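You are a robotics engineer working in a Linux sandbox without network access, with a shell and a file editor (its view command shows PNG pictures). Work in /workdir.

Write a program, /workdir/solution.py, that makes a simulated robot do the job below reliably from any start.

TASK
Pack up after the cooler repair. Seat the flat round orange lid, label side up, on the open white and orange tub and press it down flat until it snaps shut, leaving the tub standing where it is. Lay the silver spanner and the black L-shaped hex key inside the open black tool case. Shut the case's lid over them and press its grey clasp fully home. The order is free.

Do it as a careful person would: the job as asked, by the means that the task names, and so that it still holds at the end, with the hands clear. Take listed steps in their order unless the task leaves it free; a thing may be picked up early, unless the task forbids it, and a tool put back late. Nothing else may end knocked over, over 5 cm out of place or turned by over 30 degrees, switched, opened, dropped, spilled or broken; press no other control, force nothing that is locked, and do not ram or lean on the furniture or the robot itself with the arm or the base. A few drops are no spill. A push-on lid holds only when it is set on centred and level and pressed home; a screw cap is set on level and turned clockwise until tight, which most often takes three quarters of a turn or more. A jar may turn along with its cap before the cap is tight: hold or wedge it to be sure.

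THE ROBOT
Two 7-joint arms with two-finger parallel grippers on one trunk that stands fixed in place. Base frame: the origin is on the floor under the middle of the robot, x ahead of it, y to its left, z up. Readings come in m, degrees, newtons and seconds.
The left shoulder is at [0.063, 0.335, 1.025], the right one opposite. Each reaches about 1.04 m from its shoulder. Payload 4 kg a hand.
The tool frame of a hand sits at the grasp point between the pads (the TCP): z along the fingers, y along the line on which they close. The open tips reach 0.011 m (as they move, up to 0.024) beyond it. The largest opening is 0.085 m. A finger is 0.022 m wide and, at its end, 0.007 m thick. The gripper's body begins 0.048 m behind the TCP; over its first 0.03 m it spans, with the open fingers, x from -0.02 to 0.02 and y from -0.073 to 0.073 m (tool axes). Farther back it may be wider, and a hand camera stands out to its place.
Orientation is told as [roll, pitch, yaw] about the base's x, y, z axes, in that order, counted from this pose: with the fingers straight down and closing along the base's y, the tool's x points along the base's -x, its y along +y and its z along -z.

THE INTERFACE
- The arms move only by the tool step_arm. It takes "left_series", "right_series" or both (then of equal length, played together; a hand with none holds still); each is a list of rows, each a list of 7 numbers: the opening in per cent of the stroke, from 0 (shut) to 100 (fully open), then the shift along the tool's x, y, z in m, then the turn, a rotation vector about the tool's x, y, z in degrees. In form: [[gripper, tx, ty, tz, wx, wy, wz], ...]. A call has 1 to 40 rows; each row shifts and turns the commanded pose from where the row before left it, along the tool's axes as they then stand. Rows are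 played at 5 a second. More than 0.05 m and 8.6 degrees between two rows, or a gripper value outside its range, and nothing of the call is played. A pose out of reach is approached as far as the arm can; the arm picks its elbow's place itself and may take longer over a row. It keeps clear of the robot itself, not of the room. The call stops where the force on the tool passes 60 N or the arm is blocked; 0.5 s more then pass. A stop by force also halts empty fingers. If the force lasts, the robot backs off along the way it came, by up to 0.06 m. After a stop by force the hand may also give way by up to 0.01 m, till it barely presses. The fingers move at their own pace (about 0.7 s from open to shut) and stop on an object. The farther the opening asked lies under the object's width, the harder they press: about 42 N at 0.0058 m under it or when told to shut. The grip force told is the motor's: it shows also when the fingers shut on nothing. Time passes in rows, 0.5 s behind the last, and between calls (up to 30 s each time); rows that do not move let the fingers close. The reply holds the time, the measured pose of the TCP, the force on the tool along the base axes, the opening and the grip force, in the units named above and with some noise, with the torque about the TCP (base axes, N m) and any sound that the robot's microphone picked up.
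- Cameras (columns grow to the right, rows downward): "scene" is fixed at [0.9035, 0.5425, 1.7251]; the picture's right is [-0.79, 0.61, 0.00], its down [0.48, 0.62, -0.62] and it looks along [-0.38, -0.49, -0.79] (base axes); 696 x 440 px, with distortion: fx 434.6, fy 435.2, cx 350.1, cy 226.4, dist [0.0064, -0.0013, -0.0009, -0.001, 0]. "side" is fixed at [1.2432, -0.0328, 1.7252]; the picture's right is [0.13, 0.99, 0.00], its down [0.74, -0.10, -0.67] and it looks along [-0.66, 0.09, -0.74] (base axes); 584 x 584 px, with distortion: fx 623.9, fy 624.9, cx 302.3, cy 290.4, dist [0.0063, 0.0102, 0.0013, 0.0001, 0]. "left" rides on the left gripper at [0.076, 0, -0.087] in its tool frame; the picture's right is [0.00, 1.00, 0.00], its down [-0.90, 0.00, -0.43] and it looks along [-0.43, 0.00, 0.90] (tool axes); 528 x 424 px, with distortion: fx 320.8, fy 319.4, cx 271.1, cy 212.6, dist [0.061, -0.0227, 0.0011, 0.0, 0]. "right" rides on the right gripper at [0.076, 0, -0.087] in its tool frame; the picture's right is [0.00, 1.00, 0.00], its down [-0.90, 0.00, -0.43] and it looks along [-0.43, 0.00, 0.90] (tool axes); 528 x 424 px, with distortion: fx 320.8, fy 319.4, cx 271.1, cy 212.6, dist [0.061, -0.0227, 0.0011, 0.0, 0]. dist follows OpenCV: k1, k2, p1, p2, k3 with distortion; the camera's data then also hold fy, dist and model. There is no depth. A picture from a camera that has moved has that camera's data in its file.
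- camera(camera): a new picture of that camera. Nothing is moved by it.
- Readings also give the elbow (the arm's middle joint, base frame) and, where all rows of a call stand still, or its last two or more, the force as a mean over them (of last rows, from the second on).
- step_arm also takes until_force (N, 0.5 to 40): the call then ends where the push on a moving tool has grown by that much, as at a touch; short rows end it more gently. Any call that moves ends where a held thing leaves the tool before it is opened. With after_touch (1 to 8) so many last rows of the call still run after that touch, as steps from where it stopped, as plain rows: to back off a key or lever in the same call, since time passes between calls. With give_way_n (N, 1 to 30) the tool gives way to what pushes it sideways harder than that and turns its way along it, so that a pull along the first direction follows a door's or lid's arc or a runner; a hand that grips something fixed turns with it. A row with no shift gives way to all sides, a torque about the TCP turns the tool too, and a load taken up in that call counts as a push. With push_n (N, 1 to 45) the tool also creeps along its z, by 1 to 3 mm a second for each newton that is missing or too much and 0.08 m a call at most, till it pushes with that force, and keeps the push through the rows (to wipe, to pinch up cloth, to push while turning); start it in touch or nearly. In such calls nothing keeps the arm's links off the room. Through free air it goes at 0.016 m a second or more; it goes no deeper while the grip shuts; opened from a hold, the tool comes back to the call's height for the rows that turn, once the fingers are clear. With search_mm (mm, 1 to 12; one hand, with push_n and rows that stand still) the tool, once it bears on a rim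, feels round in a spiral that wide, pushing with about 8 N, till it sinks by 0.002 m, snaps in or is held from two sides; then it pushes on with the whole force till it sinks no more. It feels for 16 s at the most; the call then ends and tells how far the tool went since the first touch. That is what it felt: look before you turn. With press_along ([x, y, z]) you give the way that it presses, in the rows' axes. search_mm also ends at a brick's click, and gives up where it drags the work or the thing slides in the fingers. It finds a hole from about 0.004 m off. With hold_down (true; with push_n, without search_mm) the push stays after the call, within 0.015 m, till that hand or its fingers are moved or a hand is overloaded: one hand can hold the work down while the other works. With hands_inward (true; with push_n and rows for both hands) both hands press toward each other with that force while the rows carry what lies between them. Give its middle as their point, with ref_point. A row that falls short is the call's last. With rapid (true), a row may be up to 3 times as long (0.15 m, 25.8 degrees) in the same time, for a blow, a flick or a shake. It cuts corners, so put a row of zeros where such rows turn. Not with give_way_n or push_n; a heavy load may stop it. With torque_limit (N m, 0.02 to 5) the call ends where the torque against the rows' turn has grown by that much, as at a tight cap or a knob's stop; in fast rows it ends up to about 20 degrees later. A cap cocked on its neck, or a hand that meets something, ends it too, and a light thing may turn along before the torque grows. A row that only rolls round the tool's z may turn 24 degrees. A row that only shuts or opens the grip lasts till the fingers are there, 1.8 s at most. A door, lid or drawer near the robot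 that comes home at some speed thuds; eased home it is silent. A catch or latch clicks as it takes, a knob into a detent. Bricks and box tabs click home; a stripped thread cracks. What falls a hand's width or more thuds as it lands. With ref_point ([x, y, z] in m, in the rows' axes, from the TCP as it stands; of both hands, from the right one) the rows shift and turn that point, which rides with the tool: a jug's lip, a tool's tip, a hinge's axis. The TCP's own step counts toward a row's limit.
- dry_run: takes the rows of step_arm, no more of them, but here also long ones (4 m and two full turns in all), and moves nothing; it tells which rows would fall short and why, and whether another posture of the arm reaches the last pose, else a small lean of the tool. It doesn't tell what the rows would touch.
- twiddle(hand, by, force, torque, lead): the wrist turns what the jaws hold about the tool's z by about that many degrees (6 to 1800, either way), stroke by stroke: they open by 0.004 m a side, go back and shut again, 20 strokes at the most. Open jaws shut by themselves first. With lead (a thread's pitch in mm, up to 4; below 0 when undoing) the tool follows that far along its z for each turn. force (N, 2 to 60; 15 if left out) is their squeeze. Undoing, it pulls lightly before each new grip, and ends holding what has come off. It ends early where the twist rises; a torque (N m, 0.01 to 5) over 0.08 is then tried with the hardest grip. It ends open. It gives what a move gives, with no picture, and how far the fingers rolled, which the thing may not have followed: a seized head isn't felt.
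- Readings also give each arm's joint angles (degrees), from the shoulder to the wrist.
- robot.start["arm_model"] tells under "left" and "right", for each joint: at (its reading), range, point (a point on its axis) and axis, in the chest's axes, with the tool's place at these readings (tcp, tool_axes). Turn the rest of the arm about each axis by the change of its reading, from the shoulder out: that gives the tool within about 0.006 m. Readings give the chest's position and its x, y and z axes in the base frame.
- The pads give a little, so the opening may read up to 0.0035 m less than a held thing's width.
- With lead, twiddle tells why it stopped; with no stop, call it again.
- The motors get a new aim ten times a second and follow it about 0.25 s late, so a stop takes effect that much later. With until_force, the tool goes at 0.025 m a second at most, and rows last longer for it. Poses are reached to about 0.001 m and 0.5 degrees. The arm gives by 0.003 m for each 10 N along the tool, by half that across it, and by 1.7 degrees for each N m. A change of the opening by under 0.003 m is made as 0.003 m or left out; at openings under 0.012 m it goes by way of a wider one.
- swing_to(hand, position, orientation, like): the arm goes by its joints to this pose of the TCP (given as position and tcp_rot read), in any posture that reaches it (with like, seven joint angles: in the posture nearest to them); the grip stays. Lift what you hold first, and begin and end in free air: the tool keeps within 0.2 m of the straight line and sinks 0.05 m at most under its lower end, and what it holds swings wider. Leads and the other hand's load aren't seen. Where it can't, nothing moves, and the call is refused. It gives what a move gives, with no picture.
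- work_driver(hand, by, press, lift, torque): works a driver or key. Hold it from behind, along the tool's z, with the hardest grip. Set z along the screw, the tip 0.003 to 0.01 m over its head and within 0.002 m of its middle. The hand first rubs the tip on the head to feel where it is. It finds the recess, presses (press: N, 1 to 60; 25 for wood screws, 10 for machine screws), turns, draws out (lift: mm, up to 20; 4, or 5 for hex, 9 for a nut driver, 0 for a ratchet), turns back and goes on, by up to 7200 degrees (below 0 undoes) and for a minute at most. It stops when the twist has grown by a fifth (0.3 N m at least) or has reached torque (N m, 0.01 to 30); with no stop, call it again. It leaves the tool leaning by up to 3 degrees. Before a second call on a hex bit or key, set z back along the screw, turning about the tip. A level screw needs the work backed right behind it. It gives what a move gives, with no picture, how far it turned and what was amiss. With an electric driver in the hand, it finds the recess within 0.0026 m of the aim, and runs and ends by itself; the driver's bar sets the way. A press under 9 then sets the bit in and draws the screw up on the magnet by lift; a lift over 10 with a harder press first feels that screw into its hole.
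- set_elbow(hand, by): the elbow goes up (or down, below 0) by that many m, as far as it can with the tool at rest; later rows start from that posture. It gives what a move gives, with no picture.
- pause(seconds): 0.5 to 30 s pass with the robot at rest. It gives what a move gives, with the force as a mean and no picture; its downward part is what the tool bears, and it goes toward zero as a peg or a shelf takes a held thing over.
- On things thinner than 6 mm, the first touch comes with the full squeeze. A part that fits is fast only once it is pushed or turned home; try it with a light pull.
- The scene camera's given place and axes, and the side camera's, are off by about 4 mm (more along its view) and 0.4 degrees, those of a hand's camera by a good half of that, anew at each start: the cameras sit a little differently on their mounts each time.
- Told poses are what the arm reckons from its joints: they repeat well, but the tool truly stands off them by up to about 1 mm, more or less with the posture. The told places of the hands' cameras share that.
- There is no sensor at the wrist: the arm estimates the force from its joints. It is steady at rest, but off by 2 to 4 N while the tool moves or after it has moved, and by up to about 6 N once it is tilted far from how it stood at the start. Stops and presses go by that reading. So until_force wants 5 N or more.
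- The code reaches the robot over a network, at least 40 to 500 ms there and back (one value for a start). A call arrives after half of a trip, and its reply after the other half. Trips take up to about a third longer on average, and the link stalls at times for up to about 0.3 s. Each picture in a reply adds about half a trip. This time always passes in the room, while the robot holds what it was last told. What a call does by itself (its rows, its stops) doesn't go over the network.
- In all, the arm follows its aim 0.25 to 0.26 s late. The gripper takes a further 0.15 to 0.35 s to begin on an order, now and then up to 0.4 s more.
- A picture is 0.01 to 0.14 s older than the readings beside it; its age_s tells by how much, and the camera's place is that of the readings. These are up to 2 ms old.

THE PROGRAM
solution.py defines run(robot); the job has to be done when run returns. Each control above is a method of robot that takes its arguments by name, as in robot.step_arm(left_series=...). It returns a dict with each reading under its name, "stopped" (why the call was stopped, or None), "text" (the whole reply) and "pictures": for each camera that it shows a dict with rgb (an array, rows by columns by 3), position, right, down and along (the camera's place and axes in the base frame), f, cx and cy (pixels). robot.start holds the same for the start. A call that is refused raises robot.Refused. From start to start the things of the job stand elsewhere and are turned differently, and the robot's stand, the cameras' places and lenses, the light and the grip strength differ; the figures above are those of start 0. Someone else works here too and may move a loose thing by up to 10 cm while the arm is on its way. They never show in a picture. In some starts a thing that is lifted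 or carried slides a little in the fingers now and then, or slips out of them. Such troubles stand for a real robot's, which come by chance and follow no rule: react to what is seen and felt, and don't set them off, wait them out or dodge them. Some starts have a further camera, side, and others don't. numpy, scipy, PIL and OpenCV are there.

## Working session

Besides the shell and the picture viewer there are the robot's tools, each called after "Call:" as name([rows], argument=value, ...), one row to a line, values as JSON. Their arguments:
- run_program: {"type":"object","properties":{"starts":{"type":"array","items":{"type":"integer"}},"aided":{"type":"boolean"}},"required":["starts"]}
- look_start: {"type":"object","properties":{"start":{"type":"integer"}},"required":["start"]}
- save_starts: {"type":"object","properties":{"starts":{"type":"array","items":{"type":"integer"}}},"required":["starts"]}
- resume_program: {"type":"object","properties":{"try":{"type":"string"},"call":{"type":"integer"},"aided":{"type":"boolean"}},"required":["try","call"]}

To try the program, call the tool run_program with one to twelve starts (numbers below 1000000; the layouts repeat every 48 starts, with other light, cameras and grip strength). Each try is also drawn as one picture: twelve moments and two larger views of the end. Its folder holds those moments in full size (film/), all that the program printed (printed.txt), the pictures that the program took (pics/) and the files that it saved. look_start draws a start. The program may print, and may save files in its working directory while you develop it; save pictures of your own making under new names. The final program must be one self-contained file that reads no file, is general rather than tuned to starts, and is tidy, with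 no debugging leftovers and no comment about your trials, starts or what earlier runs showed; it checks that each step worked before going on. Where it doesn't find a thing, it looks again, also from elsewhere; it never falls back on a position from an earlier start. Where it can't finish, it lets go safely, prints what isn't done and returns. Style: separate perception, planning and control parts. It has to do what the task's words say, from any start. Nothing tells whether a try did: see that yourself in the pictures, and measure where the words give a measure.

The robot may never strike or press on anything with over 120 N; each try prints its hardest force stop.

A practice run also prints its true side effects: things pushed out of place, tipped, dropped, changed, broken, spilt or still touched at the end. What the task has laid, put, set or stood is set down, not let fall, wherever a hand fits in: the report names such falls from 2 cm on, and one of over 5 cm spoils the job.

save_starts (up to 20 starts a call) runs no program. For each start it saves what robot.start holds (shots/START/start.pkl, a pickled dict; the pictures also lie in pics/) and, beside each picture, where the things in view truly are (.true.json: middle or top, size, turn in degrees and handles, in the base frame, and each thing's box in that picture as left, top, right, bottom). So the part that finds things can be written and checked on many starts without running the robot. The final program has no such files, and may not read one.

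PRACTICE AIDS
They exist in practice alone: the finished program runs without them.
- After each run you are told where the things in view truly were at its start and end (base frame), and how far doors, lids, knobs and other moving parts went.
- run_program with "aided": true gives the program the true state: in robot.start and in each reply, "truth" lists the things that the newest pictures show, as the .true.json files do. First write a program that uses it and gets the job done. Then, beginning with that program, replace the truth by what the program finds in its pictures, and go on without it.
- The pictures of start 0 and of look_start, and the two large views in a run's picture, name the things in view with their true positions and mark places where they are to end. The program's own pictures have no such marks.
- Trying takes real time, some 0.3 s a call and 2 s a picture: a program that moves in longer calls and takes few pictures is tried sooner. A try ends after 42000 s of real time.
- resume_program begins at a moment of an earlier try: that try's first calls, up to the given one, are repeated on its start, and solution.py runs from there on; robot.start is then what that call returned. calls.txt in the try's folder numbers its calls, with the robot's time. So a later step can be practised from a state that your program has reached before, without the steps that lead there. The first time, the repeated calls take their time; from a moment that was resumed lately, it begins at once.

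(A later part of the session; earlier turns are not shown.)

```bash
cd /workdir && sed -n 300,600p src/p4_control.py; cat src/p5_job.py; cat dev/trace.py dev/lib.py dev/diag.py; cat mk.sh last.sh summ.py
```

```text
        place = go_to_place(placing)
        while placing is stowing_options and station.check_case(hand) > 0.012:
            place = go_to_place(placing)
        lay_tool(body, place, kind)
    except Setback:
        if holds(body, hand, kind.grip_width):
            lay_tool(body, go_to_place(relay_options), kind)
        raise
    return place.laid


def rake_tool(station, tool):
    body = station.body
    plan = station.go_by(raking_options(station.planner(), station.scene, tool), f"reach the {tool.kind.name}")
    hand, (_, above, down, drawn, *away) = plan.hand, plan.poses
    found = find_tool([body.view(hand)], tool.kind, station.scene, tool.origin)
    if found is None or level_gap(found.origin, tool.origin) > 0.008:
        raise Setback(f"the {tool.kind.name} is not where it was")
    body.grip(hand, plan.opening)
    body.move(hand, [above], body.BRISK)
    body.feel(hand, down)
    body.follow(hand, [drawn], body.SLOW, until_force=12)
    body.move(hand, away, body.BRISK)


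def stow_tool(station, kind):
    """Lays the tool in the case, or else brings it to where that can be done; tells whether it is in."""
    body, scene, case = station.body, station.scene, station.case()
    tool = seen(scene.tools.get(kind) or station.look_into_case(kind), kind.name)
    plan = plan_tool_transfer(station.planner(), scene, tool, stowing_options)
    if plan:
        laid = transfer_tool(station, tool, plan, stowing_options)
        body.grip(plan.hand, STROKE)
        tool = find_tool([body.view(plan.hand)], kind, scene, laid.origin, in_case=True)
        print("in case:", kind.name, tool and (tool.origin - laid.origin).round(3))
        scene.stowed[kind] = tool or laid
    elif tool.level:
        scene.stowed[kind] = tool
    else:
        plan = plan_tool_transfer(station.planner(), scene, tool, relay_options)
        if plan:
            transfer_tool(station, tool, plan, relay_options)
        else:
            rake_tool(station, tool)
    return kind in scene.stowed


# ---------------------------------------------------------------- the case

def shut_case(station):
    """Takes the lid's edge loosely between the fingers and eases it down; tells whether it was seen shut."""
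    body, scene = station.body, station.scene
    if station.case().opening == 0:
        return True
    plan = station.go_by(lowering_options(scene.case), "reach the case's lid")
    hand = plan.hand
    if station.check_case(hand) > 0.015:
        raise Setback("the case is not where it was")
    (_, astride, *arc, sliding_off, away), _ = straddle_poses(scene.case, *plan.way)
    body.grip(hand, plan.opening)
    body.move(hand, [backed_off(astride, 0.035)], body.BRISK)
    if body.feel(hand, astride, 8):
        raise Setback("the fingers met the case's lid")
    body.move(hand, arc, 0.006)
    body.move(hand, [sliding_off], body.CREEPING)
    body.move(hand, [away], body.BRISK)
    scene.case.opening = 0
    return False


def drag_case(station, shift):
    body, scene = station.body, station.scene
    plan = station.go_by(case_drag_options(station.planner(), station.case(), shift), "slide the case")
    hand, (_, above, down, there, *away) = plan.hand, plan.poses
    if station.check_case(hand) > 0.02:
        raise Setback("the case is not where it was")
    body.grip(hand, plan.opening)
    body.move(hand, [above], body.BRISK)
    body.follow(hand, [shifted(down, -0.007 * UP)], body.CREEPING)
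    body.follow(hand, [shifted(there, -0.007 * UP)], body.SLOW)
    scene.move_case(Case(*(scene.case.origin + shift)[:2], scene.case.yaw, 0))
    scene.case_drawn = scene.case_drawn + shift
    body.move(hand, away, body.BRISK)
    return True


def come_down_on(body, hand, pose):
    """Shut finger tips feel for a top in this pose; tells how much higher they found it."""
    body.grip(hand, 0)
    body.move(hand, [shifted(pose, 0.016 * UP)], body.BRISK)
    body.feel(hand, shifted(pose, -0.01 * UP))
    return body.pose(hand).p[2] - pose.p[2]


def hold_case(station, pinch):
    """The other hand bears on the shut lid, so that the case stays put when its clasp is pressed."""
    plan = station.go(planned(plan_holding(station.planner(), pinch, station.scene.case), "hold the case"))
    if abs(come_down_on(station.body, plan.hand, plan.poses[-1])) > 0.005:
        raise Setback("the case's lid is not felt where it lies when shut")
    station.body.press(plan.hand, -UP, 42, 10, hold_down=True)
    return plan


def raise_flap(body, case, pinch):
    hand = pinch.hand
    above, beside, *arc = clasp_lift(case, pinch.lean, pinch.side)
    body.grip(hand, PINCH_OPENING)
    body.move(hand, [above], body.BRISK)
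    if body.feel(hand, beside, 8):
        raise Setback("the fingers met something over the clasp")
    body.grip(hand, Case.FLAP_WIDTH - 0.0025)
    if not Case.FLAP_WIDTH - 0.002 < body.width(hand) < Case.FLAP_WIDTH + 0.004:
        raise Setback("the clasp is not in the fingers")
    body.follow(hand, arc, 0.002)
    body.grip(hand, PINCH_OPENING)


def press_clasp(body, case, pinch):
    hand, ahead = pinch.hand, case.axes[:, 0]
    before = clasp_push(case, pinch.lean, pinch.side)
    body.move(hand, [shifted(before, 0.012 * ahead)], body.SLOW)
    body.grip(hand, 0)
    body.follow(hand, [shifted(before, -0.005 * ahead)], body.CREEPING)
    body.sounds.clear()
    for force in (8, 14, 20, 26, 32, 38, 45):
        body.press(hand, unit(-ahead - 0.4 * UP), force)
        if "click" in body.sounds:
            break
    print("clasp force", force)
    body.ease_off(hand, 0.025 * unit(ahead + 0.4 * UP))
    body.move(hand, pinch.poses[:1], body.BRISK)
    if "click" not in body.sounds:
        raise Setback("the clasp did not click")


def close_clasp(station):
    """Closes the clasp, or else draws the case to where that can be done; tells whether it is home."""
    body, scene = station.body, station.scene
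    if not shut_case(station):
        return False
    shift = planned(plan_case_shift(station.planner(), scene), "reach the clasp")
    if shift.any():
        drag_case(station, shift)
        return False
    pinch = station.go(planned(plan_clasping(station.planner(), scene.case), "reach the clasp"))
    hold = hold_case(station, pinch)
    if station.check_case(pinch.hand) > 0.015:
        raise Setback("the case is not where it was")
    raise_flap(body, scene.case, pinch)
    press_clasp(body, scene.case, pinch)
    body.ease_off(hold.hand, 0.04 * UP)
    body.move(hold.hand, hold.poses[:1], body.BRISK)
    body.grip(pinch.hand, STROKE)
    body.view(pinch.hand)
    return True


def put_case_back(station):
    return not station.scene.case_drawn.any() or drag_case(station, -station.scene.case_drawn)


# ---------------------------------------------------------------- the orange lid

def slide_lid(station):
    """Draws the lid with a finger tip until its rim juts over the bench's edge."""
    body, scene = station.body, station.scene
    goal = planned(plan_lid_slide(station.planner(), scene), "take the lid")
    plan = station.go_by(stroke_options(station.planner(), [scene.lid, goal], ("lid", "bench")), "slide the lid")
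    hand, R = plan.hand, plan.poses[0].R
    for _ in range(4):
        view = body.view(hand)
        lid = find_lid([view], around=scene.lid)
        if lid is None or level_gap(lid, scene.lid) > 0.025:
            raise Setback("the lid is not where it was")
        scene.lid, scene.bench = lid, find_bench_edge(view, scene.bench, goal)
        if abs(scene.bench.depth(lid) - OVER_EDGE) < 0.005 and level_gap(lid, goal) < 0.02:
            return station.park(hand)
        goal = goal - (scene.bench.depth(goal) - OVER_EDGE) * scene.bench.axes[:, 0]
        if abs(come_down_on(body, hand, tip_on(lid, R))) > 0.005:
            raise Setback("the lid is not felt where it was seen")
        bearing = shifted(body.pose(hand), -0.003 * UP)
        drawn = shifted(bearing, goal - lid + 0.004 * unit(goal - lid))
        body.follow(hand, [bearing, drawn], 0.006)
        body.move(hand, [shifted(drawn, 0.02 * UP), backed_off(drawn, 0.12)], body.BRISK)
        body.grip(hand, STROKE)
        scene.lid = goal
    raise Setback("the lid does not follow the finger")


def take_lid(station):
    """Takes the jutting lid by its rim; gives the plan, and the lid's place in the hand's axes."""
    body, scene = station.body, station.scene
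    plan = station.go(planned(plan_lid_grip(station.planner(), scene.bench, scene.lid, scene.tub), "take the lid"))
    hand, (_, grip, *lifted) = plan.hand, plan.poses
    body.grip(hand, plan.opening)
    if body.feel(hand, grip, 8):
        raise Setback("the fingers met something at the lid")
    body.grip(hand, 0)
    if not holds(body, hand, LID_HEIGHT):
        raise Setback("the lid is not in the fingers")
    body.move(hand, lifted, body.SLOW)
    in_hand, scene.lid = (scene.lid - grip.p) @ grip.R, None
    return plan, in_hand


def bring_lid(station, hand, in_hand):
    """Brings the lid beside the tub, where the other hand's camera measures both; gives the way to lay it."""
    body, scene, watcher = station.body, station.scene, other_hand(hand)
    R, eyes = body.aims[hand].R, []
    for _ in range(4):
        plan = station.go_by(lid_place_options(hand, scene.tub, in_hand, R), "bring the lid to the tub")
        hover = plan.poses[0]
        expected = hover.p + hover.R @ in_hand
        planner = station.planner().reserving(plan)
        station.go(planned(planner.best(viewing_options(planner, scene.tub, [watcher], eyes)), "watch the lid"))
        view = body.view(watcher)
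        lid, tub = find_lid([view], expected[2] - BENCH, expected), find_tub([view])
        if lid is None or tub is None:
            eyes.append(view.eye)
        else:
            in_hand, before, scene.tub = (lid - body.pose(hand).p) @ hover.R, scene.tub, tub
            if level_gap(before, tub) < 0.02:
                return lid_place_poses(tub, in_hand, hover.R)
        station.park(watcher)
    raise Setback("lid and tub are not seen side by side")


def lay_lid(station):
    body, scene = station.body, station.scene
    taking, in_hand = take_lid(station)
    hand = taking.hand
    try:
        _, above, laid, clear, before, pushed, away = bring_lid(station, hand, in_hand)
        body.move(hand, [above], body.SLOW)
        if not holds(body, hand, LID_HEIGHT):
            raise Setback("the lid has slipped out")
    except Setback:
        if holds(body, hand, LID_HEIGHT):
            station.park(other_hand(hand))
            station.go_by([Option(0, hand, taking.poses[:0:-1], LID_OPENING, ("bench",), load=lid_load(in_hand))],
                          "put the lid back")
            body.move(hand, taking.poses[-2:0:-1], body.SLOW)
            station.at_work[hand] = taking
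        raise
    body.feel(hand, laid, 8)
    body.grip(hand, LID_OPENING)
    body.move(hand, [clear], body.SLOW)
    body.grip(hand, 0)
    body.move(hand, [before], body.SLOW)
    body.follow(hand, [pushed], 0.002, until_force=10)
    body.move(hand, [before, away], body.SLOW)
    scene.lid = find_lid([body.view(other_hand(hand))], LID_ON_TUB, scene.tub)
    print("lid off", scene.lid is not None and (scene.lid - scene.tub).round(4))
    station.park(other_hand(hand), hand)


def press_lid(station):
    body, scene = station.body, station.scene
    plan = station.go_by(stroke_options(station.planner(), [scene.lid], ("lid", "tub")), "press the lid")
    hand, R = plan.hand, plan.poses[0].R
    lid = find_lid([body.view(hand)], LID_ON_TUB, scene.lid)
    if lid is None or level_gap(lid, scene.lid) > 0.02:
        raise Setback("the tub is not where it was")
    higher = come_down_on(body, hand, tip_on(lid, R))
    body.sounds.clear()
    for force in (15, 22, 29, 36, 45):
        body.press(hand, -UP, force)
        if "snap" in body.sounds:
            break
    body.ease_off(hand, 0.025 * UP)
    print("pressed", force, body.sounds, round(higher, 4))
    body.move(hand, plan.poses[-2:], body.BRISK)
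    if "snap" not in body.sounds:
        raise Setback("the lid did not snap")


def seal_tub(station):
    """Does the next thing toward a sealed tub, and tells whether the lid has snapped on."""
    scene = station.scene
    seen(scene.lid, "lid"), seen(scene.tub, "tub")
    if not scene.lid_is_on_tub():
        slide_lid(station)
        lay_lid(station)
        return False
    press_lid(station)
    return True


# ================================================================ the job

TRIES = 8


def carry_out(station, step, *details):
    """Repeats a step, each time after a new look, until it tells that it is done."""
    search = station.scene.bench is None
    for tried in range(TRIES):
        try:
            station.survey(thorough=tried > 0) if search else station.glance()
            search = False
            if step(station, *details):
                return True
        except Setback as setback:
            print(f"setback: {setback}")
            search = search or isinstance(setback, Unseen)
            station.withdraw()
    return False


def run(robot):
    station = Station(robot)
    undone = [f"the {kind.name} is not in the case" for kind in TOOLS if not carry_out(station, stow_tool, kind)]
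    if undone or not carry_out(station, close_clasp):
        undone.append("the case is not shut and clasped")
    if station.scene.case_drawn.any() and not carry_out(station, put_case_back):
        undone.append("the case is not back in its place")
    if not carry_out(station, seal_tub):
        undone.append("the lid is not snapped onto the tub")
    station.glance()
    print("not done: " + "; ".join(undone) if undone else "done")


# ---- development tracing
import json as _json, pickle as _pickle, time as _time, traceback as _tb, sys as _sys
_log=open('trace.txt','w'); _views=[]; _T={}; _n=[0]
def _where():
    return '<'.join([f.name for f in _tb.extract_stack()[:-2] if f.name not in('play','follow','run','<module>','attempt','_run','_run_code','_run_module_as_main')][::-1][:3])
def _brief(reply):
    o=''
    for t in reply.get('truth',[]):
        k=t['name']+(' body' if t['name']=='tool case' and 'top' not in t else ''); v=[t.get(x) for x in('centre','yaw','tilt','now') if x in t]
        if k not in _T or str(_T[k][0])!=str(v): o+=f' | {k[-9:]} {v}'.replace(', ',' ')
        _T[k]=(v,t)
    return o
_note=Body.note
def _traced_note(self,reply):
    old=self.readings; _note(self,reply); _n[0]+=1
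    h=max(HANDS,key=lambda h:np.abs(np.subtract(reply[h+'_joint angles'],old[h+'_joint angles'])).sum()+1000*abs(reply[h+'_grip_width']-old[h+'_grip_width']))
    print(_n[0],f"{reply['clock']:.0f}",_where(),h[0],reply[h+'_position'],'F',reply[h+'_wrist_force'],'w',reply[h+'_grip_width'],(reply['stopped'] or '')[:70],re.findall(r'heard: .*',reply['text']) or '',_brief(reply),file=_log,flush=True)
Body.note=_traced_note
_vinit=View.__init__
def _traced_view(self,camera):
    real=self.robot; got=[]
    class Spy:
        def camera(s,**k): got.append(real.camera(**k)); return got[0]
    def init(v,picture,balls): _vinit(v,picture,balls); got.append(balls)
    self.robot=Spy(); View.__init__=init
    try: v=_view(self,camera)
    finally: self.robot=real; View.__init__=_vinit
    _n[0]+=1; print(_n[0],'VIEW',len(_views),camera,_where(),_brief(got[0]),file=_log,flush=True)
    _views.append(dict(call=_n[0],camera=camera,where=_where(),balls=got[1],truth={k:x[1] for k,x in _T.items()},seen=[t['name'] for t in got[0].get('truth',[])])); _pickle.dump(_views,open('views.pkl','wb'))
    return v
_view=Body.view; Body.view=_traced_view
def _show(x):
    if isinstance(x,Placed): return f"{x.origin[:2].round(4)} {wrapped(x.yaw):.1f} {getattr(x,'opening','')}"
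    if isinstance(x,Option): return f"{x.hand} {x.cost:.2f} "+str({k:np.round(v,2).tolist() for k,v in vars(x).items() if k in('leans','lean','side','back','tip')})
    return str(np.round(x,4)) if isinstance(x,np.ndarray) else str(x)[:80]
def _spy(name):
    f=globals()[name]
    def g(*a,**k):
        t=_time.process_time(); r=f(*a,**k); print('     ',name,_show(r),f'{_time.process_time()-t:.1f}s',file=_log,flush=True); return r
    globals()[name]=g
for _f in [n for n in list(globals()) if n.startswith(('find_','plan_')) and n not in('find_border','find_circle')]: _spy(_f)
import glob,json,pickle,time,sys,os,warnings
def source(parts='p0 p1 p2 p3'):
    return ''.join(open(glob.glob(f'/workdir/src/{p}_*.py')[0]).read() for p in parts.split())
exec(source())
def picture(f):
    d=json.load(open(f.replace('.png','.json'))); d['rgb']=cv2.imread(f)[...,::-1].copy(); return d
def hand_view(f,opening=0.085):
    d=picture(f); A=np.column_stack([d['right'],d['down'],d['along']]); C=np.array([[0,1,0],[-0.903,0,-0.43],[-0.43,0,0.903]]).T
    R=A@C.T; p=np.array(d['position'])-R@[0.076,0,-0.087]
    v=View(d,carried(hand_balls(opening),[Pose(p,R)])[0]); v.rgb=d['rgb']; return v
def draw(v,blocks=(),pts=(),s=1):
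    im=cv2.resize(v.rgb[...,::-1].copy(),None,fx=s,fy=s); m=np.isnan(v.warm); m=cv2.resize(m.astype(np.uint8),None,fx=s,fy=s)>0; im[m]=im[m]//2+(60,0,0)
    for b in blocks:
        uv=(v.pixels(b.corners())+0.5)*s-0.5; cv2.polylines(im,[cv2.convexHull(np.round(np.clip(uv,-3000,3000)*8).astype(np.int32))],True,(0,255,0),1,cv2.LINE_AA,3)
    for P in pts:
        for u in (v.pixels(np.atleast_2d(P))+0.5)*s-0.5: cv2.circle(im,tuple(np.round(np.clip(u,-3000,3000)*8).astype(int).tolist()),8,(255,255,0),-1,cv2.LINE_AA,3)
    return im
def true_case(T):
    L=T['tool case lid']; f=np.cross([0,0,1],L['axis']); yaw=yaw_of(f)
    if 'tool case clasp' in T: yaw=yaw_of(np.array(T['tool case clasp']['pivot'])-L['pivot'])
    c=np.array(L['pivot'])+0.101*heading(yaw); return Case(c[0],c[1],yaw,L['now'])
def wrap(a,m=360): return (a+m/2)%m-m/2
sys.path.insert(0,'/workdir/dev')
from lay import layout
def true_scene(n):
    T=layout(n); st=pickle.load(open(f'/workdir/shots/{n}/start.pkl','rb')); sc=Scene()
    V=[View(st['pictures'][c],np.zeros((0,4))) for c in st['pictures'] if c not in HANDS]
    if 'lid' in T: lid=np.array(T['lid']['centre'])
    else: lid=max((on_bench(x,y,LID_HEIGHT) for x in np.arange(0.37,0.58,0.05) for y in(0.22,0.27,0.32)),key=lambda c:max(climb(lambda p:label_agreement(v,c+[*p,0]),(0,0),(0.004,0.004),1)[1] for v in V))
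    lid[2]=BENCH+LID_HEIGHT; sc.lid=lid; sc.bench=Bench(lid[0]-0.09,lid[1]+0.33,0); sc.cooler=Cooler(*(sc.bench.origin[:2]+[0.606,-0.935]),16)
    sc.case=true_case(T); sc.tub=on_bench(*T['hand cleaner tub']['centre'][:2],TUB_HEIGHT); sc.clutter=[upright_cylinder(on_bench(lid[0]+0.41,lid[1]+0.09),0.07,0.05)]
    for k in(SPANNER,HEX_KEY):
        t=T[k.name]; c=np.array(t['centre'])+(yawed(t['yaw'])@[0.007,-0.0155,0] if k is HEX_KEY else 0); sc.tools[k]=Tool(k,c[0],c[1],t['yaw'])
    return st,sc
exec(open('/workdir/dev/lib.py').read())
from collections import Counter
def setup(n):
    st,sc=true_scene(n); arms={h:Arm(st,h) for h in HANDS}; Q={h:arms[h].postures(survey_pose(y,0.42))[0] for h,y in(('left',0.42),('right',-0.42))}
    return sc,arms,Q
def worst(P,o):
    balls,touching=loaded_hand(o.opening,o.load); B=carried(balls,traced(o.poses)); res=[]
    for name,block in P.blocks.items():
        if name in o.ignores: continue
        d=block.distance(B[...,:3])-B[...,3]-block.margin
        if name in o.touches: d[:,:touching]=9
        i=np.unravel_index(d.argmin(),d.shape); res.append((d.min(),name,f'{i[0]}/{len(d)}',tuple(balls[i[1]].round(3).tolist())))
    oa=P.other_arm(o.hand); f=B.reshape(-1,4); res.append(((cdist(f[:,:3],oa[:,:3])-f[:,3:]-oa[:,3]).min()-0.015,'other arm','',''))
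    return min(res)
def why(P,opts,show=3,maxn=30):
    C=Counter(); near=[]; ok=[]; sm=9
    for o in opts:
        s=P.arms[o.hand].stretch(o.poses); sm=min(sm,s.max())
        if s.max()>P.LONGEST: C['far']+=1; continue
        if s.min()<P.SHORTEST: C['near']+=1; continue
        w=worst(P,o)
        if w[0]<=0: C[w[1]]+=1; near.append((round(w[0],4),*w[1:],o.hand,{k:v for k,v in vars(o).items() if k in('leans','lean','side','way') and k!='way' or k=='way' and len(v)==2})); continue
        ok.append(o)
    ok.sort(key=lambda o:o.cost)
    for o in ok[:maxn]:
        oa=P.other_arm(o.hand)
        if not P.find_postures(o,oa): C['postures']+=1
        elif o.route is not None and not P.find_route(o,oa): C['route']+=1
        else: C['OK']+=1
    print('  ',dict(C),'least stretch %.3f'%sm)
    if not C['OK']:
        for x in sorted(near,key=lambda x:-x[0])[:show]: print('     ',x)
    return ok
#!/bin/bash
cd /workdir; cat src/p*.py "$@" > solution.py; python3 -m pyflakes solution.py 2>/dev/null | head; python3 -c "import ast;ast.parse(open('solution.py').read())"
#!/bin/bash
# prints last run's output and builds montage
d=$(ls -d runs/*_start* | tail -1); echo $d
cut -c1-${1:-230} $d/printed.txt
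python3 mont.py tmp/m1.png ${2:-3} ${3:-1} $(ls $d/pics/*.png | grep -v 000_)
import pickle,json,glob,os,numpy as np
for i in sorted(int(x) for x in os.listdir('shots')):
    s=pickle.load(open(f'shots/{i}/start.pkl','rb'))
    th={}
    for f in glob.glob(f'shots/{i}/pics/*.true.json'):
        for t in json.load(open(f))['things']: th[t['name']]=t
    print(i,list(s['pictures']),s['left_position'],s['right_position'],s['chest position'], s['pictures']['scene']['position'], s['pictures']['scene']['rgb'].shape)
    for n,t in sorted(th.items()):
        print('    ',n,{k:v for k,v in t.items() if k not in('name','box','moves','tilt')})
```

```bash
cd /workdir && ls runs | tail -20; cat runs/021_start1/printed.txt; cut -c1-210 runs/021_start1/trace.txt | sed -n 1,150p
```

```text
015_start2
015_start3
015_start4
015_start5
015_start6
015_start7
015_start8
015_start9
016_start0
016_start7
017_start0
018_start0
019_start15
019_start4
020_start15
020_start3
021_start0
021_start1
021_start19
021_start8
setback: the spanner is not in the fingers
in case: spanner [-0.003 -0.001  0.   ]
in case: hex key [-0.  0.  0.]
setback: the case is not where it was
setback: the case is not where it was
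setback: the case is not where it was
setback: the case is not where it was
setback: no way to watch the lid
setback: no way to watch the lid
setback: a swing of the right arm was refused: it found no way there; nothing moved
lid off [0.     0.0002 0.005 ]
setback: the tub is not seen
setback: the tub is not seen
setback: the tub is not seen
setback: the tub is not seen
not done: the case is not shut and clasped; the lid is not snapped onto the tub
1 8 swing<travel<go l [0.4401, 0.36, 1.3496] F [0.3, -0.4, 1.4] w 0.0853    | eaner tub [[0.67 0.438 0.925] -98.0 0] | spanner [[0.742 -0.505 0.883] 101.0 1] | tool case [-111.0] | hex key [[0.567 -0.313 0.882]
2 16 swing<travel<go r [0.4398, -0.3796, 1.35] F [-0.5, 0.6, -1.2] w 0.0853   
3 VIEW 0 left survey<carry_out 
4 VIEW 1 right survey<carry_out 
5 22 move<travel<go l [0.4399, -0.0003, 1.3496] F [-1.5, -0.3, 0.1] w 0.0853   
6 VIEW 2 left survey<carry_out 
7 28 move<travel<go l [0.44, 0.3607, 1.3501] F [-1.0, -2.5, 0.0] w 0.0853   
      find_bench [0.4758 0.5992] 0.2  0.3s
      find_cooler [ 1.0862 -0.329 ] 15.8  0.3s
      find_case [0.8314 0.0772] -109.3 92.0 1.1s
      find_tub [0.6668 0.4411 0.969 ] 0.3s
      find_lid [0.5671 0.2744 0.8895] 0.4s
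      find_tool [ 0.7443 -0.5047] 100.0  0.3s
      find_tool [ 0.5813 -0.2995] 97.5  0.7s
      find_clutter [<<run_path>.Block object at 0x7fc9ab60cd00>, <<run_path>.Block object at 0x7fc9 0.0s
      plan_tool_transfer right 0.93 {'lean': -35, 'side': -1} 1.7s
8 38 move<travel<go r [0.7318, -0.4377, 0.9971] F [-1.0, 0.5, -0.4] w 0.0853    | ler latch [[0.904 -0.388 0.944] -0.0] | ging loop [[0.933 -0.563 0.883]] | ed cooler [[1.081 -0.336 1.052] -74.0 180] | ooler li
9 VIEW 3 right pick_tool<transfer_tool<stow_tool 
      find_tool [ 0.7428 -0.5092] 99.2  0.1s
10 42 grip<pick_tool<transfer_tool r [0.7317, -0.4378, 0.9962] F [-1.4, 0.9, -0.9] w 0.0304   
11 44 move<pick_tool<transfer_tool r [0.74, -0.4931, 0.9227] F [-1.0, 0.7, -0.4] w 0.0304    | spanner [[0.767 -0.445 0.883] 99.0 1]
12 47 feel<pick_tool<transfer_tool r [0.7415, -0.5052, 0.9057] F [-0.6, 1.4, -0.9] w 0.0304   
13 48 pick_tool<transfer_tool<stow_tool r [0.7418, -0.5047, 0.9056] F [-0.6, 1.1, 3.3] w 0.0304   
14 51 grip<pick_tool<transfer_tool r [0.742, -0.5047, 0.9059] F [-2.7, -0.4, 5.4] w 0.0   
15 53 move<pick_tool<transfer_tool r [0.7418, -0.5048, 0.9367] F [-2.6, 0.1, 0.3] w 0.0   
16 55 ease_off<withdraw<carry_out r [0.7387, -0.4848, 0.9649] F [-1.6, 0.1, -1.1] w 0.0   
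17 57 move<withdraw<carry_out r [0.7326, -0.437, 0.9968] F [-0.3, -0.4, -2.6] w 0.0   
18 60 grip<travel<go r [0.7326, -0.4375, 0.9965] F [-1.3, -0.4, -1.5] w 0.0849   
19 64 move<travel<go r [0.4404, -0.3775, 1.3503] F [0.6, 0.4, -1.4] w 0.0849   
20 65 move<travel<go r [0.4393, -0.3804, 1.3496] F [-0.3, -0.2, -0.6] w 0.0849   
21 VIEW 4 left glance<carry_out 
22 VIEW 5 right glance<carry_out 
      find_case [0.8336 0.0782] -110.1 92.0 0.6s
      find_tub [0.667  0.4409 0.969 ] 0.2s
      find_lid [0.5665 0.2744 0.8895] 0.3s
      find_tool [ 0.7703 -0.4447] 99.0  0.2s
      find_tool [ 0.5815 -0.3   ] 97.2  0.4s
      plan_tool_transfer right 1.20 {'lean': -35, 'side': -1} 0.7s
23 74 move<travel<go r [0.7583, -0.3777, 0.9954] F [-2.0, 0.4, 0.4] w 0.0853    | ng handle [[1.001 -0.047 0.942] -0.0]
24 VIEW 6 right pick_tool<transfer_tool<stow_tool 
      find_tool [ 0.768  -0.4487] 98.0  0.1s
25 77 grip<pick_tool<transfer_tool r [0.7581, -0.3777, 0.9947] F [-2.0, -0.7, -0.4] w 0.0304   
26 80 move<pick_tool<transfer_tool r [0.7643, -0.4324, 0.9211] F [-1.2, 0.3, -1.7] w 0.0304   
27 81 move<pick_tool<transfer_tool r [0.7652, -0.4322, 0.9232] F [-1.3, -1.3, -0.7] w 0.0304   
28 83 feel<pick_tool<transfer_tool r [0.7668, -0.4445, 0.9062] F [-0.5, -1.0, 1.1] w 0.0304   
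29 85 pick_tool<transfer_tool<stow_tool r [0.7668, -0.444, 0.9056] F [-0.7, 0.1, 4.5] w 0.0304   
30 87 grip<pick_tool<transfer_tool r [0.7665, -0.4441, 0.9061] F [-2.6, 0.4, 4.7] w 0.0112    | spanner [[0.766 -0.445 0.883] 98.0 1]
31 89 move<pick_tool<transfer_tool r [0.7671, -0.444, 0.9365] F [-0.9, -1.0, -1.5] w 0.0112    | spanner [[0.766 -0.445 0.914] 98.0 1]
32 91 move<pick_tool<transfer_tool r [0.7581, -0.382, 0.9974] F [1.6, -0.5, -0.7] w 0.0112    | spanner [[0.757 -0.382 0.974] 98.0 1]
33 95 swing<travel<go r [0.691, -0.1597, 1.2474] F [-0.4, 0.0, -0.4] w 0.0112    | spanner [[0.693 -0.156 1.225] 159.0 12] | case body [[0.816 0.072 0.893] -111.0 0]
34 98 swing<travel<go r [0.4537, -0.0526, 1.4612] F [0.8, 1.2, -2.8] w 0.0112    | spanner [[0.464 -0.044 1.442] -153.0 34]
35 102 swing<travel<go r [0.7532, 0.0658, 1.0236] F [0.2, 0.5, -0.4] w 0.0112    | spanner [[0.754 0.065 1.001] -156.0 1] | lid [[0.57 0.27 0.885] -90.0 0] | ware bowl [[0.98 0.36 0.903] -90.0 0]
36 VIEW 7 right check_case<transfer_tool<stow_tool  | spanner [[0.754 0.066 1.001] -156.0 1]
      find_case [0.8374 0.0677] -112.4 92.0 0.2s
37 105 move<travel<go r [0.757, 0.0573, 1.0244] F [0.5, 0.4, -0.5] w 0.0112    | spanner [[0.758 0.057 1.001] -156.0 1]
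38 VIEW 8 right check_case<transfer_tool<stow_tool  | spanner [[0.758 0.057 1.002] -156.0 1]
      find_case [0.8371 0.069 ] -112.6 92.0 0.2s
39 109 move<lay_tool<transfer_tool r [0.8054, 0.0778, 0.9302] F [0.3, 0.7, -0.4] w 0.0112    | spanner [[0.806 0.077 0.907] -156.0 1]
40 112 feel<lay_tool<transfer_tool r [0.8053, 0.0775, 0.9106] F [0.2, 0.7, -0.6] w 0.0112    | spanner [[0.806 0.077 0.887] -156.0 1]
41 113 grip<lay_tool<transfer_tool r [0.8054, 0.0775, 0.9107] F [0.3, 0.8, -0.2] w 0.0304   
42 116 move<lay_tool<transfer_tool r [0.7576, 0.0572, 1.0241] F [0.8, 0.5, 0.4] w 0.0304   
43 119 grip<stow_tool<carry_out r [0.7577, 0.0573, 1.024] F [0.7, 0.6, 0.4] w 0.0849   
44 VIEW 9 right stow_tool<carry_out 
      find_tool [0.8069 0.0779] 22.5  0.0s
45 126 move<travel<go r [0.4401, -0.3803, 1.3496] F [1.1, 1.3, -0.9] w 0.0849   
46 VIEW 10 left glance<carry_out 
47 VIEW 11 right glance<carry_out 
      find_case [0.8334 0.0782] -110.1 92.75 0.6s
      find_tub [0.6668 0.4409 0.969 ] 0.2s
      find_lid [0.5669 0.2743 0.8895] 0.3s
      find_tool [ 0.5815 -0.2995] 97.0  0.5s
      plan_tool_transfer left 0.89 {'lean': -35, 'side': -1} 1.1s
48 137 move<travel<go l [0.5744, -0.2317, 0.9978] F [-0.7, -3.3, 2.0] w 0.0853   
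49 VIEW 12 left pick_tool<transfer_tool<stow_tool 
      find_tool [ 0.5805 -0.3017] 97.2  0.2s
50 140 grip<pick_tool<transfer_tool l [0.5732, -0.2322, 0.9967] F [0.0, -1.3, 1.8] w 0.0239   
51 143 move<pick_tool<transfer_tool l [0.5789, -0.2861, 0.9235] F [-1.4, -3.3, 0.9] w 0.0239   
52 145 feel<pick_tool<transfer_tool l [0.5802, -0.2971, 0.9059] F [-1.0, -2.1, 2.2] w 0.0239   
53 146 pick_tool<transfer_tool<stow_tool l [0.5805, -0.297, 0.9056] F [-2.4, -2.1, 5.0] w 0.0236   
54 149 grip<pick_tool<transfer_tool l [0.5802, -0.2976, 0.9058] F [-2.1, -1.5, 3.1] w 0.0059    | hex key [[0.568 -0.313 0.883] 97.0 0]
55 151 move<pick_tool<transfer_tool l [0.5801, -0.297, 0.9368] F [-1.7, -3.7, -1.4] w 0.0059    | hex key [[0.568 -0.312 0.913] 97.0 0]
56 153 move<pick_tool<transfer_tool l [0.5726, -0.2345, 0.9966] F [-2.6, -1.6, 0.2] w 0.0059    | hex key [[0.56 -0.25 0.973] 97.0 0]
57 159 move<travel<go l [0.7997, 0.0618, 1.0236] F [-1.3, -2.5, -0.5] w 0.0059    | hex key [[0.807 0.043 1.0] 157.0 0]
58 VIEW 13 left check_case<transfer_tool<stow_tool  | hex key [[0.807 0.043 1.001] 157.0 0]
      find_case [0.8319 0.0715] -110.5 92.75 0.2s
59 163 move<lay_tool<transfer_tool l [0.8473, 0.041, 0.9311] F [-0.9, -1.0, 0.9] w 0.0059    | hex key [[0.854 0.022 0.908] 157.0 0]
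60 166 feel<lay_tool<transfer_tool l [0.8475, 0.0412, 0.9111] F [-1.4, -2.4, 1.5] w 0.0059    | hex key [[0.855 0.023 0.888] 157.0 0]
61 167 grip<lay_tool<transfer_tool l [0.8475, 0.0411, 0.911] F [-1.2, -2.4, 1.0] w 0.0239    | hex key [[0.855 0.023 0.886] 157.0 0]
62 170 move<lay_tool<transfer_tool l [0.7991, 0.061, 1.0248] F [-0.7, -2.4, 0.7] w 0.0239   
63 172 grip<stow_tool<carry_out l [0.7994, 0.0612, 1.0249] F [-0.6, -2.4, 0.5] w 0.0853   
64 VIEW 14 left stow_tool<carry_out 
      find_tool [0.8507 0.0398] 157.5  0.1s
65 177 swing<travel<go l [0.4631, 0.0596, 1.479] F [-1.2, -3.2, 1.9] w 0.0853   
66 180 swing<travel<go l [0.439, 0.3603, 1.3498] F [-1.0, -1.0, 1.7] w 0.0853   
67 VIEW 15 left glance<carry_out 
68 VIEW 16 right glance<carry_out 
      find_case [0.8334 0.078 ] -110.0 92.75 0.6s
      find_tub [0.6672 0.4409 0.969 ] 0.2s
      find_lid [0.5673 0.2743 0.8895] 0.3s
69 187 move<travel<go l [0.6956, 0.2565, 1.1447] F [-0.8, -0.8, 1.6] w 0.0853   
70 VIEW 17 left check_case<shut_case<close_clasp 
      find_case [0.8286 0.0777] -111.1 92.75 0.2s
71 190 grip<shut_case<close_clasp l [0.695, 0.2574, 1.145] F [-0.8, -1.4, 1.1] w 0.0465   
72 192 move<shut_case<close_clasp l [0.7278, 0.2458, 1.1047] F [-2.3, -2.2, 0.6] w 0.0465   
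73 195 feel<shut_case<close_clasp l [0.7499, 0.2379, 1.0784] F [-1.7, -1.5, 2.4] w 0.0465    | spanner [[0.807 0.077 0.887] -157.0 1] |  case lid [[0.88 0.19 1.006] 105.0] | ase clasp [[0.793 -0.041 0.889] 75.0
74 204 move<shut_case<close_clasp l [0.7133, 0.1028, 1.0312] F [-1.9, -1.4, 0.2] w 0.0465    | spanner [[0.807 0.078 0.887] -157.0 1] | hex key [[0.856 0.023 0.886] 157.0 0] |  case lid [[0.844 0.09 0.973] 38.8
75 209 move<shut_case<close_clasp l [0.6987, 0.0588, 0.947] F [-1.3, -0.7, 1.2] w 0.0465    | spanner [[0.81 0.076 0.887] -156.0 1] | hex key [[0.858 0.022 0.886] 157.0 0] |  case lid [[0.837 0.068 0.917] 3.8] 
76 212 move<shut_case<close_clasp l [0.675, 0.0673, 0.9478] F [-1.1, -1.9, 1.3] w 0.0465  ['heard: thud']  |  case lid [[0.837 0.067 0.91] -0.0]
77 214 move<shut_case<close_clasp l [0.6243, 0.0865, 1.0066] F [-2.1, -2.8, 1.6] w 0.0465   
78 217 grip<travel<go l [0.6243, 0.0855, 1.0063] F [-1.3, -1.0, 1.6] w 0.0853   
79 221 move<travel<go l [0.4391, 0.361, 1.3511] F [-1.7, -0.7, 0.7] w 0.0853   
80 VIEW 18 left glance<carry_out 
81 VIEW 19 right glance<carry_out 
      find_case [0.8374 0.078 ] -109.6 0 0.6s
      find_tub [0.6674 0.4411 0.969 ] 0.2s
      find_lid [0.5673 0.2745 0.8895] 0.3s
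      plan_clasping None 0.0s
      plan_holding left 0.45 {'back': 0.01} 0.2s
      plan_clasping right 0.47 {'lean': -24, 'side': 1} 0.3s
      plan_case_shift [-0.0397 -0.0049  0.    ] 0.3s
82 229 move<travel<go l [0.7818, 0.0964, 1.0312] F [-3.2, -1.0, 2.1] w 0.0853   
83 VIEW 20 left check_case<drag_case<close_clasp 
      find_case [0.8376 0.07  ] -110.6 0 0.2s
84 232 grip<drag_case<close_clasp l [0.7808, 0.0966, 1.0309] F [-1.2, -0.2, 1.3] w 0.0605   
85 235 move<drag_case<close_clasp l [0.836, 0.0785, 0.9534] F [-1.5, -2.5, 1.8] w 0.0605   
86 238 drag_case<close_clasp<carry_out l [0.8368, 0.0787, 0.935] F [-3.4, -1.3, 4.9] w 0.0605   
87 240 drag_case<close_clasp<carry_out l [0.7981, 0.0747, 0.9349] F [2.3, -1.7, 3.9] w 0.0605    | spanner [[0.805 0.076 0.887] -156.0 1] | hex key [[0.854 0.022 0.886] 157.0 0] |  case lid [[0.833 0.067 0.91] 
88 242 move<drag_case<close_clasp l [0.7402, 0.0926, 1.0308] F [-1.2, -2.3, 0.5] w 0.0605   
89 246 grip<travel<go l [0.7406, 0.0924, 1.0311] F [-0.6, -2.4, 0.7] w 0.0853   
90 250 move<travel<go l [0.4383, 0.3605, 1.3509] F [-1.4, -1.3, 0.4] w 0.0853   
91 VIEW 21 left glance<carry_out 
92 VIEW 22 right glance<carry_out 
      find_case [0.8332 0.0776] -109.4 0 0.6s
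      find_tub [0.6672 0.4411 0.969 ] 0.2s
      find_lid [0.5673 0.2745 0.8895] 0.3s
      plan_clasping None 0.0s
      plan_holding left 0.45 {'back': 0.01} 0.2s
      plan_clasping right 0.47 {'lean': -24, 'side': 1} 0.4s
      plan_case_shift [-0.0397 -0.0049  0.    ] 0.4s
93 258 move<travel<go l [0.7771, 0.0962, 1.0318] F [-2.3, -1.4, 0.4] w 0.0853   
94 VIEW 23 left check_case<drag_case<close_clasp 
      find_case [0.8322 0.0701] -108.5 0 0.2s
95 261 grip<drag_case<close_clasp l [0.7764, 0.0966, 1.0317] F [-1.4, -0.8, 0.4] w 0.0605   
96 263 move<drag_case<close_clasp l [0.8316, 0.078, 0.9531] F [-1.9, -1.9, 0.5] w 0.0605   
97 266 drag_case<close_clasp<carry_out l [0.8312, 0.0788, 0.9351] F [-2.1, -1.7, 5.3] w 0.0605   
98 268 drag_case<close_clasp<carry_out l [0.7937, 0.0744, 0.9353] F [1.8, -1.2, 5.1] w 0.0605    | spanner [[0.802 0.076 0.887] -156.0 1] | hex key [[0.851 0.021 0.886] 157.0 0] |  case lid [[0.83 0.067 0.91] -
99 271 move<drag_case<close_clasp l [0.7362, 0.0923, 1.0313] F [-2.6, -1.9, 1.0] w 0.0605   
100 274 grip<travel<go l [0.7362, 0.0922, 1.0312] F [-2.5, -1.9, 0.8] w 0.0853   
101 279 move<travel<go l [0.4386, 0.3601, 1.3503] F [-3.4, -1.3, 1.0] w 0.0853   
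102 VIEW 24 left glance<carry_out 
```

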